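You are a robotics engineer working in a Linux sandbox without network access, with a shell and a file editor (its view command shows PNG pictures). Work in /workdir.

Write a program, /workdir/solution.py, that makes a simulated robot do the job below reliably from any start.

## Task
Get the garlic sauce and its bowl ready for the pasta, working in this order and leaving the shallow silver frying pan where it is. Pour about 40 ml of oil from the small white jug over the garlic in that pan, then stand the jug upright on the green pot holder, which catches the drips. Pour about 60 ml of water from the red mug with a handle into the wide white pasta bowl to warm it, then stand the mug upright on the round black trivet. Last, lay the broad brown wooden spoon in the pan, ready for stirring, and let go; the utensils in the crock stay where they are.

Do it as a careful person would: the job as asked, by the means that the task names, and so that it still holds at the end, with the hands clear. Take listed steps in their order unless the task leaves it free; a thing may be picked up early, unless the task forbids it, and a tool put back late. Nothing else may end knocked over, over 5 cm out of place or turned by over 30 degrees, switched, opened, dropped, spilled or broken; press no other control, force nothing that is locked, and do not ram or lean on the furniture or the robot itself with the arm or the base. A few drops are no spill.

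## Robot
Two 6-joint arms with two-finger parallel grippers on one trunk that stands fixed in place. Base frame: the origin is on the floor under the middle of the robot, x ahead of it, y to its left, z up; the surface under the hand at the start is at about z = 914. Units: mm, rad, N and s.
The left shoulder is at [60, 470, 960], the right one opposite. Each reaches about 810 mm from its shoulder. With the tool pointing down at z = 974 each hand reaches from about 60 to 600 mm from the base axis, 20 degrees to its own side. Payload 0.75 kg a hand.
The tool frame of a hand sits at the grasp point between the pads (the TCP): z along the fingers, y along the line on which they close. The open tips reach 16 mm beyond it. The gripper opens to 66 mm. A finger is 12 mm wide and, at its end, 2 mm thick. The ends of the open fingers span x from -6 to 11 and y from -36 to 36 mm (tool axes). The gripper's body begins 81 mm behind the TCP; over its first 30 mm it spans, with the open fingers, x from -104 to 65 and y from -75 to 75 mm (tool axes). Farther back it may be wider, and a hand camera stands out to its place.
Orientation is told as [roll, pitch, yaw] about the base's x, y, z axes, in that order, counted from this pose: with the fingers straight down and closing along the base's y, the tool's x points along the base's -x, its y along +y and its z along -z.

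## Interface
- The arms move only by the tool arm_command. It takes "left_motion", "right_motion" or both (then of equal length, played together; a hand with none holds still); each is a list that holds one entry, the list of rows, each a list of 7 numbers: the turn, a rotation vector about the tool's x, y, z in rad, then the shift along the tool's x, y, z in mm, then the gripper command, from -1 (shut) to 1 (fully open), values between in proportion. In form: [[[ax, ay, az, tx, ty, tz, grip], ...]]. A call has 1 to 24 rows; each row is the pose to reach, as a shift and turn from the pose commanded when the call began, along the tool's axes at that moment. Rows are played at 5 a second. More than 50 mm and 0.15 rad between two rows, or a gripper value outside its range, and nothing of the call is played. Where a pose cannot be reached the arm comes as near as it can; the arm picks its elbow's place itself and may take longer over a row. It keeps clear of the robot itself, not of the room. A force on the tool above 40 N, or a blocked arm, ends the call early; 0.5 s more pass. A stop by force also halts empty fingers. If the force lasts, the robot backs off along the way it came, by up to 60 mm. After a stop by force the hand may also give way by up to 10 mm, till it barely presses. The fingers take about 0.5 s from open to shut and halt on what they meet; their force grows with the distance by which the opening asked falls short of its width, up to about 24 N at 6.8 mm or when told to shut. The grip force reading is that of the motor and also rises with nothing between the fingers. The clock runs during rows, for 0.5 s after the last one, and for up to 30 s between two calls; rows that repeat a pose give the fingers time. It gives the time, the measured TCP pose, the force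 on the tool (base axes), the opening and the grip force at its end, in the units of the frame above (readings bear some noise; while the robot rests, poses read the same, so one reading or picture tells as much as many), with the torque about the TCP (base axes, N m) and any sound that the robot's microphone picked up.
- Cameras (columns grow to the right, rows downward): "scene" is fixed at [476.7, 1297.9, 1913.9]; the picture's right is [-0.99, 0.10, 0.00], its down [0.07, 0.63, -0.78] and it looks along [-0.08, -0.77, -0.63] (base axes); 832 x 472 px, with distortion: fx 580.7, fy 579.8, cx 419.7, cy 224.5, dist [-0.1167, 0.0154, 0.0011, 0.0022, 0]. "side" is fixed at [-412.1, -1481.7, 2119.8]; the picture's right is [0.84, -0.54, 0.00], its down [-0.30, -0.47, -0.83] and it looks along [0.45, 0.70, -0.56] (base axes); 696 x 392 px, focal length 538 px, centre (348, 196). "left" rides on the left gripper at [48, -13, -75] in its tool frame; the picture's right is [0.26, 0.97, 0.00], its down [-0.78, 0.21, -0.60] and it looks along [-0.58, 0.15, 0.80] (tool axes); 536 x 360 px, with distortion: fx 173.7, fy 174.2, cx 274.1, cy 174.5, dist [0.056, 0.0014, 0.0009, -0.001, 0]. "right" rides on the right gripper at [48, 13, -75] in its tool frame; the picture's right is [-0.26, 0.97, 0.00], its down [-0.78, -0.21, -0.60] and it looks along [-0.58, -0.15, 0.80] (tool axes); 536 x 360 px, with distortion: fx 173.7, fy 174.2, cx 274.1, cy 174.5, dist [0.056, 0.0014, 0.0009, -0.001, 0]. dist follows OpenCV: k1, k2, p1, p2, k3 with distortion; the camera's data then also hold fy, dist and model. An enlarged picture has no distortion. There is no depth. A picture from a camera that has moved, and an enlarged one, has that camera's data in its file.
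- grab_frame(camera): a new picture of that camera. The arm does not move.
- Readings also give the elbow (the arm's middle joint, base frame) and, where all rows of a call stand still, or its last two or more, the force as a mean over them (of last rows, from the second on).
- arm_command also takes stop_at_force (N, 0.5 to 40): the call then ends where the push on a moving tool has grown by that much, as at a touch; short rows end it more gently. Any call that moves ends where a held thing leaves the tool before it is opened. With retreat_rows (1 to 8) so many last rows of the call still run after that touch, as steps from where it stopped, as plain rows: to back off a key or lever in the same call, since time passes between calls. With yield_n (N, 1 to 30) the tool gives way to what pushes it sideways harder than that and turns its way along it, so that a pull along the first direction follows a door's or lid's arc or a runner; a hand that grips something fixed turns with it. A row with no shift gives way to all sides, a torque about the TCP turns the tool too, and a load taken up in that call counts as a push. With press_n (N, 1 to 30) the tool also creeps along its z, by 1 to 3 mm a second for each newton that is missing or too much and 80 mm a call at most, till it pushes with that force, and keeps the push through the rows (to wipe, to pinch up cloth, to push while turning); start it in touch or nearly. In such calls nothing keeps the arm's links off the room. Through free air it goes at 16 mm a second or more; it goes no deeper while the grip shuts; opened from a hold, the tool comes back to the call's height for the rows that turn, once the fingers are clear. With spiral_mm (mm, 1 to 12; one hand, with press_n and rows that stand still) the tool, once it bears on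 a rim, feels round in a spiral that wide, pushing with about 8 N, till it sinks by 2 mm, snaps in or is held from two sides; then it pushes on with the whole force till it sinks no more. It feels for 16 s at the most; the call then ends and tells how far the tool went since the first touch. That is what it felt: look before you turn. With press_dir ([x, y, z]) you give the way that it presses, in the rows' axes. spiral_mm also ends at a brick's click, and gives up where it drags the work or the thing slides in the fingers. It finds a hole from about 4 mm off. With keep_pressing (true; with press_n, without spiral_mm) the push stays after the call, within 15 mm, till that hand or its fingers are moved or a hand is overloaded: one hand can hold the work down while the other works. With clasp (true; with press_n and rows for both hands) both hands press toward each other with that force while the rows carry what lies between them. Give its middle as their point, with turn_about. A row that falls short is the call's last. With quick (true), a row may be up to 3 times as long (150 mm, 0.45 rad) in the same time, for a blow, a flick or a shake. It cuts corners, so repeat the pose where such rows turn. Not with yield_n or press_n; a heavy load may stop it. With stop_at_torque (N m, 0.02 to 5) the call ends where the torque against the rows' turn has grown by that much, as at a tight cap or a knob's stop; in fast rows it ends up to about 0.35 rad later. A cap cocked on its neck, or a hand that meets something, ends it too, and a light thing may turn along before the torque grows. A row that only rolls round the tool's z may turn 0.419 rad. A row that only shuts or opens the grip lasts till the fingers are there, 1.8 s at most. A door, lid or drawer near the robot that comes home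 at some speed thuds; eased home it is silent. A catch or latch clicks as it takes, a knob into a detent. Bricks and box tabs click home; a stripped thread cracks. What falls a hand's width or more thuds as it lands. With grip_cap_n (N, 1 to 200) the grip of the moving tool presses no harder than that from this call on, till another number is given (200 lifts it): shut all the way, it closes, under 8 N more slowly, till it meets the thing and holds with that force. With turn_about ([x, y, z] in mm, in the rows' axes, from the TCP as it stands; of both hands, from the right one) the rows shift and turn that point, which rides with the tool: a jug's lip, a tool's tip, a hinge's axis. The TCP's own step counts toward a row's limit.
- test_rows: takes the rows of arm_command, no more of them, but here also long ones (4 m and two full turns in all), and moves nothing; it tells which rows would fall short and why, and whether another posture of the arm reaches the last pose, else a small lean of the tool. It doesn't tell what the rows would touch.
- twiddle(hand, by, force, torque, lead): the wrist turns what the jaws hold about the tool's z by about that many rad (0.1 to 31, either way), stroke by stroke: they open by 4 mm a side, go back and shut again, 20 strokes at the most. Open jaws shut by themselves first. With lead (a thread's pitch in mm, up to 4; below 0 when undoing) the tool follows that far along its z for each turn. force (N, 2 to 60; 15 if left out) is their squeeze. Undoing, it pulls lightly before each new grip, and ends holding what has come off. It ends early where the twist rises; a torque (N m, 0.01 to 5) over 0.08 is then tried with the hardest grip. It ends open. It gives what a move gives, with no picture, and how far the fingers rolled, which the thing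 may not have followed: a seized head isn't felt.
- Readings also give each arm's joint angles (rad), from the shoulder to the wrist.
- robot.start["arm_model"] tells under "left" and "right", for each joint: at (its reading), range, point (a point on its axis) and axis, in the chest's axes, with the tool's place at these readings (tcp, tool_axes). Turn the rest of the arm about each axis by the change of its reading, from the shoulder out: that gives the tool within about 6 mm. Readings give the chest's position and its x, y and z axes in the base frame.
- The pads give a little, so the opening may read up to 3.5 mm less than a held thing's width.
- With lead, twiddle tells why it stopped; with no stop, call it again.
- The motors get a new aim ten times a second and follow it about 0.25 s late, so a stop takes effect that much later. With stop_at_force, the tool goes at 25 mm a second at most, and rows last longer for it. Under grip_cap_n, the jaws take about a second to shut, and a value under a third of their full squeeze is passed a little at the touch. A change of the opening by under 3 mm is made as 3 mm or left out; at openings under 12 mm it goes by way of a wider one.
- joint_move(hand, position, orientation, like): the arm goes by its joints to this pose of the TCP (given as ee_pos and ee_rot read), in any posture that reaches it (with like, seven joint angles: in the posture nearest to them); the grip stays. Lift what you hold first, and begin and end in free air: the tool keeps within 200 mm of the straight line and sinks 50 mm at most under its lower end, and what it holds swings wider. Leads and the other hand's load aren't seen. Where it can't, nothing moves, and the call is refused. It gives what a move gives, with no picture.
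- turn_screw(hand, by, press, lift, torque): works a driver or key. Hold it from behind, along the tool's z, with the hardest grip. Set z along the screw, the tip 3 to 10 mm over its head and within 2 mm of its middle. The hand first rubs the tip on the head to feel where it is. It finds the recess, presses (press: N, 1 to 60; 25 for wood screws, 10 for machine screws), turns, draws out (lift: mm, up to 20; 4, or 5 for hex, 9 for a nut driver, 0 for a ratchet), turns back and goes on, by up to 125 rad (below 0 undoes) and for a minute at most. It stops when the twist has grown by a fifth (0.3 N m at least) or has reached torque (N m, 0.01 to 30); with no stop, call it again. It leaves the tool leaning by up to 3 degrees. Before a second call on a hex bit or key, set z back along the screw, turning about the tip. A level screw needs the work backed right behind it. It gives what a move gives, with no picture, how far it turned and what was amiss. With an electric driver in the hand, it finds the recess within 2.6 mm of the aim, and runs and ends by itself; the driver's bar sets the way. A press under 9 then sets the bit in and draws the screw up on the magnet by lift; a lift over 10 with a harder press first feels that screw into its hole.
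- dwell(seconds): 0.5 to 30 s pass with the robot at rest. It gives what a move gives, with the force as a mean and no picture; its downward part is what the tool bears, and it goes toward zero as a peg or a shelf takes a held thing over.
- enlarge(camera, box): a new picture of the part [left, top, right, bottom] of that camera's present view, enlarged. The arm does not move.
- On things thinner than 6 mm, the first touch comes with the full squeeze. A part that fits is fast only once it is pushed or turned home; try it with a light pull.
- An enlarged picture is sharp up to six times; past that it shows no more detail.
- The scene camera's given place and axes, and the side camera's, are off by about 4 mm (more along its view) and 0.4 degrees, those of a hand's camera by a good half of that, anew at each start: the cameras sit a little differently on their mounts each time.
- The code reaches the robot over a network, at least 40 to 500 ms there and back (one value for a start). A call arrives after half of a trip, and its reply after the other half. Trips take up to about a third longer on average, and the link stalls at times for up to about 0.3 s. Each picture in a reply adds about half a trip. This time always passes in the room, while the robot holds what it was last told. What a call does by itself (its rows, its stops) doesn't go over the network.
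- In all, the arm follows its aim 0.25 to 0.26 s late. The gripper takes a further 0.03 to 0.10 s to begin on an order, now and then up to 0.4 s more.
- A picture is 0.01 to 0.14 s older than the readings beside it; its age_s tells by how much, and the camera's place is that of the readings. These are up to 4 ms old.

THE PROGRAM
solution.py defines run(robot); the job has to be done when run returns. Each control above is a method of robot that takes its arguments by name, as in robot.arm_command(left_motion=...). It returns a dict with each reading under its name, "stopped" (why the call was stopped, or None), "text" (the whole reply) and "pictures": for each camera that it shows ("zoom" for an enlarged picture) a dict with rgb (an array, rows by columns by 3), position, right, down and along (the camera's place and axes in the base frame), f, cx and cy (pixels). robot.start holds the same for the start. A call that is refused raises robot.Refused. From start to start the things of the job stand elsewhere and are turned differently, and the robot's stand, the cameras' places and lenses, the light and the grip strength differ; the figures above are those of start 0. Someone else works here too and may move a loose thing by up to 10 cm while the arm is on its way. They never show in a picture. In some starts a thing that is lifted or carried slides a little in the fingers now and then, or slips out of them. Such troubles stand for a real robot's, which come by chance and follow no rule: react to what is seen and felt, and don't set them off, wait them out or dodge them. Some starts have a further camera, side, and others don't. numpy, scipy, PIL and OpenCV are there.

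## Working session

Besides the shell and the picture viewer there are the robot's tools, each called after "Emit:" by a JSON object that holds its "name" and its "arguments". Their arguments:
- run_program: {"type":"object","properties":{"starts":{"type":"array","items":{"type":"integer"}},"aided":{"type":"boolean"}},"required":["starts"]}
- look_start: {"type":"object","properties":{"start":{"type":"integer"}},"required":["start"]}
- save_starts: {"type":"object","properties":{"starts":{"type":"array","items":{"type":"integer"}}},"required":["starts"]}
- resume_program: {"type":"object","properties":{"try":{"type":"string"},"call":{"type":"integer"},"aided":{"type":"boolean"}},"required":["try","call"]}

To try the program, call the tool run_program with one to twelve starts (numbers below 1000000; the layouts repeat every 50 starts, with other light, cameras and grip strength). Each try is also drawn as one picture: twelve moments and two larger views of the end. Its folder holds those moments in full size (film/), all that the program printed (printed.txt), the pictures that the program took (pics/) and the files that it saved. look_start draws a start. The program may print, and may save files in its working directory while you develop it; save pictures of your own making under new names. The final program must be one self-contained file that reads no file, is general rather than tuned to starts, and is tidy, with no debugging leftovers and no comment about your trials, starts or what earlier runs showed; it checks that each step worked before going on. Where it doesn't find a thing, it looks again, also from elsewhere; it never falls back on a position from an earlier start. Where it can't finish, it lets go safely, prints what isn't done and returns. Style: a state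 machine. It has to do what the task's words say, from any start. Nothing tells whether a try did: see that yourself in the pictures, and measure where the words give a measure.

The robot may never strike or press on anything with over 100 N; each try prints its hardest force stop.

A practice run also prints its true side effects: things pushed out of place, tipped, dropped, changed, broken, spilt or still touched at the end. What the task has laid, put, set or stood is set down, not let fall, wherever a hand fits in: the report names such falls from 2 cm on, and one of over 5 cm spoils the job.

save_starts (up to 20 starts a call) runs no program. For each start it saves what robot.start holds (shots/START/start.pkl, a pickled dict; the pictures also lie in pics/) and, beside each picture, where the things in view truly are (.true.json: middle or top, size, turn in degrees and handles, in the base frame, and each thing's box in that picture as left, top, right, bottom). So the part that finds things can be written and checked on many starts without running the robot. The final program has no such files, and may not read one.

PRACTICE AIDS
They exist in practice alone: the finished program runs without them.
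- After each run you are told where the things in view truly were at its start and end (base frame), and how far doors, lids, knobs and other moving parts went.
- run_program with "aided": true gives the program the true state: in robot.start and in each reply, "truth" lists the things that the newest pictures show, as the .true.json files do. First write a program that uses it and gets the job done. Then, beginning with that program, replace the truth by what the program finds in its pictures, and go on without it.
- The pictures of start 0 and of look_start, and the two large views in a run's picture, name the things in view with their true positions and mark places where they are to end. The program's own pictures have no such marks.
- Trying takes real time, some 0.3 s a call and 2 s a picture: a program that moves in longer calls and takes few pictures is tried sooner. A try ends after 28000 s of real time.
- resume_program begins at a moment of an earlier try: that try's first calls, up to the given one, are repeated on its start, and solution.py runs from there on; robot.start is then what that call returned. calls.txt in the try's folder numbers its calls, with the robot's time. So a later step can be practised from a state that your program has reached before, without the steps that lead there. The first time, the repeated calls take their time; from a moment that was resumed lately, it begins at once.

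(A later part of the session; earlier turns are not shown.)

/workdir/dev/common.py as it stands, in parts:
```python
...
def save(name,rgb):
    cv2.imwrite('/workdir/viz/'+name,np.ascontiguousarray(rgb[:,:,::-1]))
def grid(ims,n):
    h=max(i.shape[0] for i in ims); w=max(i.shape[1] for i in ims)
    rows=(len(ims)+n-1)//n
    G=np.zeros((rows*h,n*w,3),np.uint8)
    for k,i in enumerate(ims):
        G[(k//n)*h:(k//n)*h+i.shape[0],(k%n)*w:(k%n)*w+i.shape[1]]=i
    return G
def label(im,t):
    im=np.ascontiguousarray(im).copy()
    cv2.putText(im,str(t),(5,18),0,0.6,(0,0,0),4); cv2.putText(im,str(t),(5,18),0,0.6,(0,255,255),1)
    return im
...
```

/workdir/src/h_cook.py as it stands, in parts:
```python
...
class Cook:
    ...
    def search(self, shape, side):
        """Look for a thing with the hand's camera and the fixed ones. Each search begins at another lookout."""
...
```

Emit:
{"name": "run_program", "arguments": {"starts": [132,137,138,127,129,131,121]}}

```text
start 132: the program ran to its end; ended at 330 s after 278 calls; force stops 0; side effects: none; picture: runs/060_start132/film.png
truly, at the start (base frame, mm): milk jug middle [389.0, 154.0, 964.0], turned 37.0 degrees; frying pan middle [429.0, -192.0, 978.0], turned -118.0 degrees; pot holder middle [410.0, 330.0, 920.0], turned -90.0 degrees; mug middle [563.0, 160.0, 961.0], turned 158.0 degrees; pasta bowl middle [414.0, 608.0, 936.0], turned 40.0 degrees; trivet middle [610.0, 330.0, 923.0], turned -90.0 degrees; wooden spoon middle [588.0, -494.0, 943.0], turned -90.0 degrees; burner grate middle [472.0, -538.0, 922.0], turned -90.0 degrees; front right burner knob middle [303.0, -519.0, 838.0], turned to 0.0 degrees (shut 0.0, open 165.0); oven knob middle [303.0, -317.0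, 838.0], turned to 0.0 degrees (shut 0.0, open 265.0); back right burner knob middle [303.0, -619.0, 838.0], turned to 0.0 degrees (shut 0.0, open 165.0); stock pot lid middle [699.0, -538.0, 1094.0], turned 0.0 degrees; back left burner knob middle [303.0, -15.0, 838.0], turned to 0.0 degrees (shut 0.0, open 165.0); stock pot middle [699.0, -538.0, 1003.0], turned 0.0 degrees
truly, at the end (base frame, mm): milk jug middle [405.0, 321.0, 975.0], turned -43.0 degrees; frying pan middle [429.0, -192.0, 978.0], turned -118.0 degrees; pot holder middle [410.0, 330.0, 920.0], turned -90.0 degrees; mug middle [593.0, 327.0, 979.0], turned 174.0 degrees; pasta bowl middle [414.0, 608.0, 936.0], turned 40.0 degrees; trivet middle [610.0, 330.0, 923.0], turned -90.0 degrees; wooden spoon middle [588.0, -494.0, 943.0], turned -90.0 degrees; back right burner knob middle [303.0, -619.0, 838.0], turned to 0.0 degrees (shut 0.0, open 165.0); front right burner knob middle [303.0, -519.0, 838.0], turned to 0.0 degrees (shut 0.0, open 165.0)
truly, parts that move: front right burner knob turns from 0 (shut) to 165 (open) degrees: 0 at the start, 0 to 0 on the way, 0 at the end; oven knob turns from 0 (shut) to 265 (open) degrees: 0 at the start, 0 to 0 on the way, 0 at the end; back right burner knob turns from 0 (shut) to 165 (open) degrees: 0 at the start, 0 to 0 on the way, 0 at the end; back left burner knob turns from 0 (shut) to 165 (open) degrees: 0 at the start, 0 to 0 on the way, 0 at the end; front left burner knob turns from 0 (shut) to 165 (open) degrees: 0 at the start, 0 to 0 on the way, 0 at the end; second drawer slides from 0 (shut) to 575 (open) mm: 0 at the start, 0 to 0 on the way, 0 at the end; top drawer slides from 0 (shut) to 575 (open) mm: 0 at the start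, 0 to 0 on the way, 0 at the end

start 137: the program ran to its end; ended at 410 s after 275 calls; force stops 0; side effects: none; picture: runs/060_start137/film.png
truly, at the start (base frame, mm): milk jug middle [346.0, 208.0, 964.0], turned 15.0 degrees; frying pan middle [429.0, -142.0, 978.0], turned -118.0 degrees; pot holder middle [410.0, 380.0, 920.0], turned -90.0 degrees; mug middle [525.0, 209.0, 961.0], turned -33.0 degrees; pasta bowl middle [413.0, 645.0, 936.0], turned 104.0 degrees; trivet middle [610.0, 380.0, 923.0], turned -90.0 degrees; wooden spoon middle [588.0, -444.0, 943.0], turned -90.0 degrees; burner grate middle [472.0, -488.0, 922.0], turned -90.0 degrees; front right burner knob middle [303.0, -469.0, 838.0], turned to 0.0 degrees (shut 0.0, open 165.0); back right burner knob middle [303.0, -569.0, 838.0], turned to 0.0 degrees (shut 0.0, open 165.0); oven knob middle [303.0, -267.0, 838.0], turned to 0.0 degrees (shut 0.0, open 265.0); stock pot lid middle [699.0, -488.0, 1094.0], turned 0.0 degrees; stock pot middle [699.0, -488.0, 1003.0], turned 0.0 degrees; back left burner knob middle [303.0, 35.0, 838.0], turned to 0.0 degrees (shut 0.0, open 165.0)
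truly, at the end (base frame, mm): milk jug middle [409.0, 369.0, 975.0], turned -43.0 degrees; frying pan middle [429.0, -142.0, 978.0], turned -118.0 degrees; pot holder middle [410.0, 380.0, 920.0], turned -90.0 degrees; mug middle [627.0, 375.0, 979.0], turned -16.0 degrees; pasta bowl middle [413.0, 645.0, 936.0], turned 104.0 degrees; trivet middle [610.0, 380.0, 923.0], turned -90.0 degrees; wooden spoon middle [588.0, -444.0, 943.0], turned -90.0 degrees
truly, parts that move: front right burner knob turns from 0 (shut) to 165 (open) degrees: 0 at the start, 0 to 0 on the way, 0 at the end; back right burner knob turns from 0 (shut) to 165 (open) degrees: 0 at the start, 0 to 0 on the way, 0 at the end; oven knob turns from 0 (shut) to 265 (open) degrees: 0 at the start, 0 to 0 on the way, 0 at the end; back left burner knob turns from 0 (shut) to 165 (open) degrees: 0 at the start, 0 to 0 on the way, 0 at the end; front left burner knob turns from 0 (shut) to 165 (open) degrees: 0 at the start, 0 to 0 on the way, 0 at the end; top drawer slides from 0 (shut) to 575 (open) mm: 0 at the start, 0 to 0 on the way, 0 at the end

start 138: the program did not end by itself; ended at 133 s after 76 calls; force stops 0; side effects: milk jug broken; spilled 81 ml or g; milk jug was dropped, not set down; something was spilt; picture: runs/060_start138/film.png
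truly, at the start (base frame, mm): milk jug middle [356.0, 138.0, 964.0], turned 172.0 degrees; frying pan middle [429.0, -192.0, 978.0], turned -118.0 degrees; pot holder middle [410.0, 330.0, 920.0], turned -90.0 degrees; mug middle [564.0, 157.0, 961.0], turned 137.0 degrees; pasta bowl middle [421.0, 582.0, 936.0], turned 107.0 degrees; trivet middle [610.0, 330.0, 923.0], turned -90.0 degrees; wooden spoon middle [588.0, -494.0, 943.0], turned -90.0 degrees; burner grate middle [472.0, -538.0, 922.0], turned -90.0 degrees; front right burner knob middle [303.0, -519.0, 838.0], turned to 0.0 degrees (shut 0.0, open 165.0); back right burner knob middle [303.0, -619.0, 838.0], turned to 0.0 degrees (shut 0.0, open 165.0); oven knob middle [303.0, -317.0, 838.0], turned to 0.0 degrees (shut 0.0, open 265.0); stock pot lid middle [699.0, -538.0, 1094.0], turned 0.0 degrees; back left burner knob middle [303.0, -15.0, 838.0], turned to 0.0 degrees (shut 0.0, open 165.0); stock pot middle [699.0, -538.0, 1003.0], turned 0.0 degrees; burner grate middle [472.0, -100.0, 922.0], turned -90.0 degrees
truly, at the end (base frame, mm): milk jug middle [7289.0, -23084.0, -59950.0], turned -93.0 degrees; frying pan middle [429.0, -192.0, 978.0], turned -118.0 degrees; pot holder middle [410.0, 330.0, 920.0], turned -90.0 degrees; mug middle [564.0, 157.0, 961.0], turned 137.0 degrees; pasta bowl middle [421.0, 582.0, 936.0], turned 107.0 degrees; trivet middle [610.0, 330.0, 923.0], turned -90.0 degrees; wooden spoon middle [588.0, -494.0, 943.0], turned -90.0 degrees; fettuccine nest middle [753.0, 425.0, 937.0], turned 10.0 degrees; back right burner knob middle [303.0, -619.0, 838.0], turned to 0.0 degrees (shut 0.0, open 165.0); salt shaker middle [770.0, 275.0, 958.0],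 turned -90.0 degrees; front right burner knob middle [303.0, -519.0, 838.0], turned to 0.0 degrees (shut 0.0, open 165.0); garlic bulb middle [745.0, 650.0, 952.0], turned -90.0 degrees; top drawer middle [602.0, 371.0, 785.0], slid to 0.0 (shut 0.0, open 575.0); blue plate middle [800.0, 425.0, 922.0], turned -90.0 degrees
truly, parts that move: front right burner knob turns from 0 (shut) to 165 (open) degrees: 0 at the start, 0 to 0 on the way, 0 at the end; back right burner knob turns from 0 (shut) to 165 (open) degrees: 0 at the start, 0 to 0 on the way, 0 at the end; oven knob turns from 0 (shut) to 265 (open) degrees: 0 at the start, 0 to 0 on the way, 0 at the end; back left burner knob turns from 0 (shut) to 165 (open) degrees: 0 at the start, 0 to 0 on the way, 0 at the end; front left burner knob turns from 0 (shut) to 165 (open) degrees: 0 at the start, 0 to 0 on the way, 0 at the end; top drawer slides from 0 (shut) to 575 (open) mm: 0 at the start, 0 to 0 on the way, 0 at the end
CARRY: the left arm stopped in row 15 (left hand): the held thing left the tool; the commanded pose is now the measured one

start 127: the program ran to its end; ended at 296 s after 277 calls; force stops 0; side effects: none; picture: runs/060_start127/film.png
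truly, at the start (base frame, mm): milk jug middle [400.0, 148.0, 964.0], turned -12.0 degrees; frying pan middle [429.0, -192.0, 978.0], turned -118.0 degrees; pot holder middle [384.0, 326.0, 920.0], turned 1.0 degrees; mug middle [554.0, 161.0, 961.0], turned -97.0 degrees; pasta bowl middle [420.0, 614.0, 936.0], turned -83.0 degrees; trivet middle [610.0, 330.0, 923.0], turned -90.0 degrees; wooden spoon middle [588.0, -494.0, 943.0], turned -90.0 degrees; burner grate middle [472.0, -538.0, 922.0], turned -90.0 degrees; front right burner knob middle [303.0, -519.0, 838.0], turned to 0.0 degrees (shut 0.0, open 165.0); back right burner knob middle [303.0, -619.0, 838.0], turned to 0.0 degrees (shut 0.0, open 165.0); oven knob middle [303.0, -317.0, 838.0], turned to 0.0 degrees (shut 0.0, open 265.0); back left burner knob middle [303.0, -15.0, 838.0], turned to 0.0 degrees (shut 0.0, open 165.0); stock pot lid middle [699.0, -538.0, 1094.0], turned 0.0 degrees; burner grate middle [472.0, -100.0, 922.0], turned -90.0 degrees; stock pot middle [699.0, -538.0, 1003.0], turned 0.0 degrees
truly, at the end (base frame, mm): milk jug middle [394.0, 301.0, 974.0], turned -56.0 degrees; frying pan middle [429.0, -192.0, 978.0], turned -118.0 degrees; pot holder middle [384.0, 326.0, 920.0], turned 1.0 degrees; mug middle [612.0, 313.0, 979.0], turned -77.0 degrees; pasta bowl middle [420.0, 614.0, 936.0], turned -83.0 degrees; trivet middle [610.0, 330.0, 923.0], turned -90.0 degrees; wooden spoon middle [588.0, -494.0, 943.0], turned -90.0 degrees
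truly, parts that move: front right burner knob turns from 0 (shut) to 165 (open) degrees: 0 at the start, 0 to 0 on the way, 0 at the end; back right burner knob turns from 0 (shut) to 165 (open) degrees: 0 at the start, 0 to 0 on the way, 0 at the end; oven knob turns from 0 (shut) to 265 (open) degrees: 0 at the start, 0 to 0 on the way, 0 at the end; back left burner knob turns from 0 (shut) to 165 (open) degrees: 0 at the start, 0 to 0 on the way, 0 at the end; front left burner knob turns from 0 (shut) to 165 (open) degrees: 0 at the start, 0 to 0 on the way, 0 at the end; second drawer slides from 0 (shut) to 575 (open) mm: 0 at the start, 0 to 0 on the way, 0 at the end; top drawer slides from 0 (shut) to 575 (open) mm: 0 at the start, 0 to 0 on the way, 0 at the end

start 129: the program ran to its end; ended at 334 s after 292 calls; force stops 0; side effects: none; picture: runs/060_start129/film.png
truly, at the start (base frame, mm): milk jug middle [432.0, 158.0, 964.0], turned 92.0 degrees; frying pan middle [429.0, -192.0, 978.0], turned -118.0 degrees; pot holder middle [393.0, 355.0, 920.0], turned 88.0 degrees; mug middle [585.0, 172.0, 961.0], turned 15.0 degrees; pasta bowl middle [435.0, 628.0, 936.0], turned 85.0 degrees; trivet middle [610.0, 330.0, 923.0], turned -90.0 degrees; wooden spoon middle [588.0, -494.0, 943.0], turned -90.0 degrees; burner grate middle [472.0, -538.0, 922.0], turned -90.0 degrees; front right burner knob middle [303.0, -519.0, 838.0], turned to 0.0 degrees (shut 0.0, open 165.0); back right burner knob middle [303.0, -619.0, 838.0], turned to 0.0 degrees (shut 0.0, open 165.0); oven knob middle [303.0, -317.0, 838.0], turned to 0.0 degrees (shut 0.0, open 265.0); stock pot lid middle [699.0, -538.0, 1094.0], turned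 0.0 degrees; back left burner knob middle [303.0, -15.0, 838.0], turned to 0.0 degrees (shut 0.0, open 165.0); stock pot middle [699.0, -538.0, 1003.0], turned 0.0 degrees; burner grate middle [472.0, -100.0, 922.0], turned -90.0 degrees
truly, at the end (base frame, mm): milk jug middle [410.0, 334.0, 974.0], turned -59.0 degrees; frying pan middle [429.0, -192.0, 978.0], turned -118.0 degrees; pot holder middle [393.0, 355.0, 920.0], turned 88.0 degrees; mug middle [624.0, 335.0, 979.0], turned 29.0 degrees; pasta bowl middle [435.0, 628.0, 936.0], turned 85.0 degrees; trivet middle [610.0, 330.0, 923.0], turned -90.0 degrees; wooden spoon middle [588.0, -494.0, 943.0], turned -90.0 degrees
truly, parts that move: front right burner knob turns from 0 (shut) to 165 (open) degrees: 0 at the start, 0 to 0 on the way, 0 at the end; back right burner knob turns from 0 (shut) to 165 (open) degrees: 0 at the start, 0 to 0 on the way, 0 at the end; oven knob turns from 0 (shut) to 265 (open) degrees: 0 at the start, 0 to 0 on the way, 0 at the end; back left burner knob turns from 0 (shut) to 165 (open) degrees: 0 at the start, 0 to 0 on the way, 0 at the end; front left burner knob turns from 0 (shut) to 165 (open) degrees: 0 at the start, 0 to 0 on the way, 0 at the end

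start 131: the program ran to its end; ended at 364 s after 281 calls; force stops 0; side effects: none; picture: runs/060_start131/film.png
truly, at the start (base frame, mm): milk jug middle [342.0, 213.0, 964.0], turned 31.0 degrees; frying pan middle [379.0, -142.0, 978.0], turned -118.0 degrees; pot holder middle [360.0, 380.0, 920.0], turned -90.0 degrees; mug middle [520.0, 213.0, 961.0], turned -32.0 degrees; pasta bowl middle [345.0, 715.0, 936.0], turned -10.0 degrees; trivet middle [560.0, 380.0, 923.0], turned -90.0 degrees; wooden spoon middle [538.0, -444.0, 943.0], turned -90.0 degrees; burner grate middle [422.0, -488.0, 922.0], turned -90.0 degrees; front right burner knob middle [253.0, -469.0, 838.0], turned to 0.0 degrees (shut 0.0, open 165.0); back right burner knob middle [253.0, -569.0, 838.0], turned to 0.0 degrees (shut 0.0, open 165.0); stock pot lid middle [649.0, -488.0, 1094.0], turned 0.0 degrees; stock pot middle [649.0, -488.0, 1003.0], turned 0.0 degrees; burner grate middle [646.0, -488.0, 922.0], turned 90.0 degrees
truly, at the end (base frame, mm): milk jug middle [361.0, 377.0, 975.0], turned -45.0 degrees; frying pan middle [379.0, -142.0, 978.0], turned -118.0 degrees; pot holder middle [360.0, 380.0, 920.0], turned -90.0 degrees; mug middle [569.0, 409.0, 979.0], turned 50.0 degrees; pasta bowl middle [345.0, 715.0, 936.0], turned -10.0 degrees; trivet middle [560.0, 380.0, 923.0], turned -90.0 degrees; wooden spoon middle [538.0, -444.0, 943.0], turned -90.0 degrees
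truly, parts that move: front right burner knob turns from 0 (shut) to 165 (open) degrees: 0 at the start, 0 to 0 on the way, 0 at the end; back right burner knob turns from 0 (shut) to 165 (open) degrees: 0 at the start, 0 to 0 on the way, 0 at the end; back left burner knob turns from 0 (shut) to 165 (open) degrees: 0 at the start, 0 to 0 on the way, 0 at the end; front left burner knob turns from 0 (shut) to 165 (open) degrees: 0 at the start, 0 to 0 on the way, 0 at the end; timer dial turns from 0 (shut) to 355 (open) degrees: 0 at the start, 0 to 0 on the way, 0 at the end

start 121: the program ran to its end; ended at 449 s after 331 calls; force stops 0; side effects: none; picture: runs/060_start121/film.png
truly, at the start (base frame, mm): milk jug middle [423.0, 221.0, 964.0], turned -2.0 degrees; frying pan middle [479.0, -142.0, 978.0], turned -118.0 degrees; pot holder middle [460.0, 380.0, 920.0], turned -90.0 degrees; mug middle [580.0, 202.0, 961.0], turned -90.0 degrees; pasta bowl middle [494.0, 621.0, 936.0], turned 176.0 degrees; trivet middle [660.0, 380.0, 923.0], turned -90.0 degrees; wooden spoon middle [638.0, -444.0, 943.0], turned -90.0 degrees; burner grate middle [522.0, -488.0, 922.0], turned -90.0 degrees; front right burner knob middle [353.0, -469.0, 838.0], turned to 0.0 degrees (shut 0.0, open 165.0); back right burner knob middle [353.0, -569.0, 838.0], turned to 0.0 degrees (shut 0.0, open 165.0); oven knob middle [353.0, -267.0, 838.0], turned to 0.0 degrees (shut 0.0, open 265.0); back left burner knob middle [353.0, 35.0, 838.0], turned to 0.0 degrees (shut 0.0, open 165.0)
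truly, at the end (base frame, mm): milk jug middle [464.0, 362.0, 975.0], turned -42.0 degrees; frying pan middle [479.0, -142.0, 978.0], turned -118.0 degrees; pot holder middle [460.0, 379.0, 920.0], turned -90.0 degrees; mug middle [654.0, 361.0, 979.0], turned -78.0 degrees; pasta bowl middle [494.0, 621.0, 936.0], turned 176.0 degrees; trivet middle [660.0, 380.0, 923.0], turned -90.0 degrees; wooden spoon middle [638.0, -444.0, 943.0], turned -90.0 degrees; back right burner knob middle [353.0, -569.0, 838.0], turned to 0.0 degrees (shut 0.0, open 165.0)
truly, parts that move: front right burner knob turns from 0 (shut) to 165 (open) degrees: 0 at the start, 0 to 0 on the way, 0 at the end; back right burner knob turns from 0 (shut) to 165 (open) degrees: 0 at the start, 0 to 0 on the way, 0 at the end; oven knob turns from 0 (shut) to 265 (open) degrees: 0 at the start, 0 to 0 on the way, 0 at the end; back left burner knob turns from 0 (shut) to 165 (open) degrees: 0 at the start, 0 to 0 on the way, 0 at the end; front left burner knob turns from 0 (shut) to 165 (open) degrees: 0 at the start, 0 to 0 on the way, 0 at the end
```

```bash
cd /workdir; cut -c1-200 runs/060_start138/notes.txt | sed 's/  */ /g' | sed -n '/STATE PLAN jug/,$p' | grep -v fixed; tail -12 runs/060_start138/calls.txt | cut -c1-200; ls runs/060_start138 runs/060_start138/film runs/060_start138/pics | tr '\n' ' '
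```

```text
 17 17 STATE PLAN jug 
 17 19 plan 1 0 10.005 left az 53 lean 0.17 sight 3.5 lip 155 head 156 spot [431. -48. 997.] rise 50 pull 210 place [394. 328. 926.] 
 17 21 plan 0.5 0 9.43 left az 53 lean 0.17 sight 3.5 lip 155 head 156 spot [431. -48. 997.] rise 50 pull 210 place [394. 328. 926.] 
 17 23 plan 0 0 7.837 left az -52 lean 0.17 sight 2.7 lip -157 head 156 spot [431. -48. 997.] rise 50 pull 210 place [394. 328. 926.] 
 17 23 STATE APPROACH jug 
 19 23 look jug support 0.48 shift [ 0.02 -0.23 0.06 -1.61 -1.41 0.4 ] #16
 19 24 STATE TAKE jug 
 21 24 look jug support 0.46 shift [ 0.24 -0.27 -0.25 -0.05 0.48 0.19] #17
 21 24 miss [ 0.24 -0.45 0.36 -1.2 -0.63 0.89] [19.9, -20.6, 10.0] 
 22 24 look jug support 0.47 shift [ 0.3 -0.11 -0.29 -0.25 -0.56 -0.39] #18
 22 24 miss [ 0.18 -0.71 0.33 0.5 -0.41 2.04] [16.3, -17.3, 5.2] 
 23 24 gap 4.7 
 23 25 in hand support 0.50 [-1.07 0.73 1.39] tip [17.12 21.02 78.74] tilt 1.5 gap 4.7 #19
 24 26 in hand support 0.35 [16.81 0.18 11.32] tip [ 12.17 22.05 106.65] tilt 15.7 gap 2.8 #24
 24 26 STATE PLAN jug 
 24 27 plan 1 0 2.0 left az 65 lean 0.34 sight 4.1 place [394. 328. 926.] 
 24 27 STATE CARRY jug 
 25 27 STATE RECOVER jug 
 25 27 STATE SURVEY jug 
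 27 27 moved? pan 0.561 [0.26 0.29] [ 0.78 -0.95] 
 27 28 moved? bowl 1.236 [0.59 0.64] [ 0.58 -0.6 ] 
 27 28 moved? trivet 0.687 [0.4 0.3] [ 0.38 -0.5 ] 
 27 30 moved? pot holder 0.703 [0.34 0.36] [ 1.52 -2.09] 
 27 30 moved? mug 0.497 [0.27 0.24] [ 2.88 -4.07] 
 27 33 examine jug [ 350.12 -284.63 914. ] 0.164 [ 354.91 -273.76 912.82] 48.78 
 27 35 examine jug [641.03 111.12 914. ] 0.188 [635.55 118.33 914.46] -153.835 
 27 37 examine jug [328.15 37.46 914. ] 0.173 [378.28 1.97 919.8 ] 62.311 
 27 38 examine jug [329.84 211.23 914. ] 0.141 [305.79 210.36 914.04] 51.642 
 27 40 examine jug [632.75 44.34 914. ] 0.128 [618.39 57.24 912.49] 85.63 
 30 44 examine jug [752.66 106.4 914. ] 0.299 [703.05 95.37 911.28] 174.634 
 30 45 examine jug [751.1 650.16 914. ] 0.085 [749.84 641.06 914.59] 130.605 
65 118.6 s enlarge
66 119.7 s enlarge
67 122.3 s joint_move
68 124.1 s joint_move
69 126.7 s arm_command
70 126.9 s grab_frame
71 127.2 s grab_frame
72 127.5 s grab_frame
73 130.0 s enlarge
74 131.0 s enlarge
75 131.8 s enlarge
76 132.8 s enlarge
runs/060_start138: calls.txt film film.png notes.txt pics printed.txt solution.py  runs/060_start138/film: 00_0s.png 01_11s.png 02_27s.png 03_41s.png 04_52s.png 05_61s.png 06_81s.png 07_87s.png 08_100s.png 09_111s.png 10_124s.png 11_133s.png  runs/060_start138/pics: 000_left.json 000_left.png 000_right.json 000_right.png 000_scene.json 000_scene.png 000_side.json 000_side.png 005_left.json 005_left.png 007_left.json 007_left.png 010_left.json 010_left.png 012_left.json 012_left.png 015_left.json 015_left.png 021_right.json 021_right.png 024_right.json 024_right.png 026_right.json 026_right.png 029_right.json 029_right.png 032_right.json 032_right.png 036_scene.json 036_scene.png 037_side.json 037_side.png 038_zoom.json 038_zoom.png 040_zoom.json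 040_zoom.png 041_zoom.json 041_zoom.png 042_zoom.json 042_zoom.png 047_zoom.json 047_zoom.png 051_zoom.json 051_zoom.png 053_zoom.json 053_zoom.png 056_left.json 056_left.png 057_scene.json 057_scene.png 058_zoom.json 058_zoom.png 059_side.json 059_side.png 060_zoom.json 060_zoom.png 063_left.json 063_left.png 064_zoom.json 064_zoom.png 065_zoom.json 065_zoom.png 070_scene.json 070_scene.png 071_side.json 071_side.png 072_zoom.json 072_zoom.png 074_zoom.json 074_zoom.png 075_zoom.json 075_zoom.png 076_zoom.json 076_zoom.png 077_zoom.json 077_zoom.png 078_zoom.json 078_zoom.png 079_zoom.json 079_zoom.png 081_zoom.json 081_zoom.png 082_zoom.json 082_zoom.png 083_zoom.json 083_zoom.png 088_left.json 088_left.png 089_scene.json 089_scene.png 090_side.json 090_side.png 091_zoom.json 091_zoom.png 092_zoom.json 092_zoom.png 093_zoom.json 093_zoom.png 094_zoom.json 094_zoom.png 
```

View /workdir/runs/060_start138/film.png

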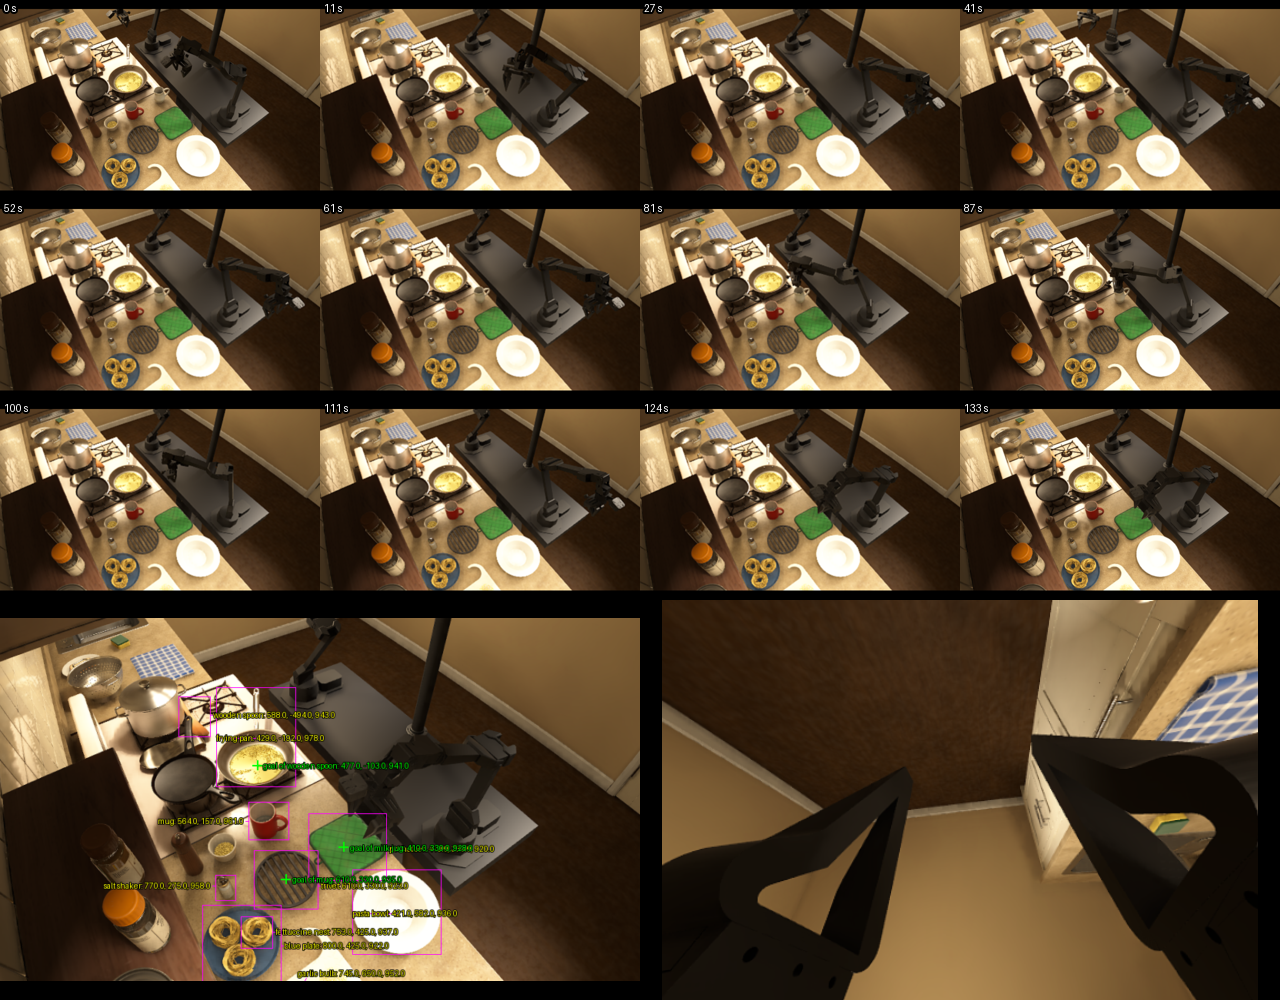

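```bash
cd /workdir/dev; export OMP_NUM_THREADS=1; sed -n 44,56p ../runs/060_start138/calls.txt | tr '\n' ';'; python3 -c "
from lib import *
from PIL import Image
ims=[]
for n in ('056_left','058_zoom','060_zoom','063_left','064_zoom','065_zoom'):
    im=np.array(Image.open('/workdir/runs/060_start138/pics/%s.png'%n).convert('RGB')); k=420/max(im.shape); ims.append(label(cv2.resize((255*(im/255.)**.7).astype(np.uint8),None,fx=k,fy=k,interpolation=cv2.INTER_AREA),n))
save('a.png',grid(ims,3))
import re
for f in sorted(glob.glob('/workdir/runs/0[4-6]*/notes.txt')):
    last=None; st=None
    for l in open(f):
        w=l.split()
        if w[2]=='STATE': st=w[3:5]
        if w[2]=='gap': last=None
        m=re.search(r'in hand support (\S+).*tip \[(.*?)\] tilt (\S+) gap (\S+)',l)
        if m and st and st[1]!='spoon':
            t=np.array(m.group(2).split(),float)
            if last is not None and t[2]-last[2]>4: print(f[14:-10],st,'tip z %.0f -> %.0f'%(last[2],t[2]),m.group(1,3,4))
            last=t
"
```

```text
44 87.4 s grab_frame;45 87.7 s enlarge;46 88.1 s grab_frame;47 88.4 s enlarge;48 93.2 s arm_command;49 93.4 s grab_frame;50 95.2 s enlarge;51 95.5 s enlarge;52 100.0 s arm_command;53 102.3 s joint_move;54 104.6 s joint_move;55 104.8 s grab_frame;56 105.1 s grab_frame;045_start16 ['TAKE', 'jug'] tip z 79 -> 94 ('0.43', '6.9', '4.0')
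045_start30 ['GAUGE', 'mug'] tip z 80 -> 85 ('0.41', '69.5', '3.4')
046_start2 ['RECOVER', 'mug'] tip z 83 -> 88 ('0.39', '7.8', '6.8')
046_start30 ['RECOVER', 'mug'] tip z 86 -> 92 ('0.36', '2.9', '6.3')
048_start2 ['TAKE', 'mug'] tip z 86 -> 99 ('0.40', '19.9', '6.1')
049_start30 ['TAKE', 'mug'] tip z 87 -> 93 ('0.37', '3.7', '5.9')
049_start30 ['TAKE', 'mug'] tip z 88 -> 92 ('0.37', '3.6', '5.9')
050_start30 ['TAKE', 'mug'] tip z 76 -> 81 ('0.41', '8.4', '6.5')
052_start25 ['GAUGE', 'mug'] tip z 86 -> 91 ('0.50', '1.1', '3.5')
052_start30 ['CARRY', 'mug'] tip z 81 -> 87 ('0.43', '10.1', '4.0')
052_start39 ['GAUGE', 'mug'] tip z 79 -> 83 ('0.44', '36.0', '5.7')
053_start101 ['TAKE', 'mug'] tip z 75 -> 98 ('0.55', '11.7', '4.3')
053_start110 ['GAUGE', 'jug'] tip z 79 -> 91 ('0.30', '56.9', '4.3')
053_start110 ['CARRY', 'jug'] tip z 93 -> 98 ('0.46', '1.4', '3.8')
053_start114 ['TAKE', 'mug'] tip z 76 -> 96 ('0.27', '4.0', '4.8')
057_start127 ['TAKE', 'jug'] tip z 76 -> 101 ('0.33', '6.7', '4.2')
060_start127 ['CARRY', 'jug'] tip z 77 -> 82 ('0.56', '2.9', '4.2')
060_start129 ['GAUGE', 'jug'] tip z 80 -> 85 ('0.37', '74.2', '4.2')
060_start138 ['TAKE', 'jug'] tip z 79 -> 107 ('0.35', '15.7', '2.8')
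```

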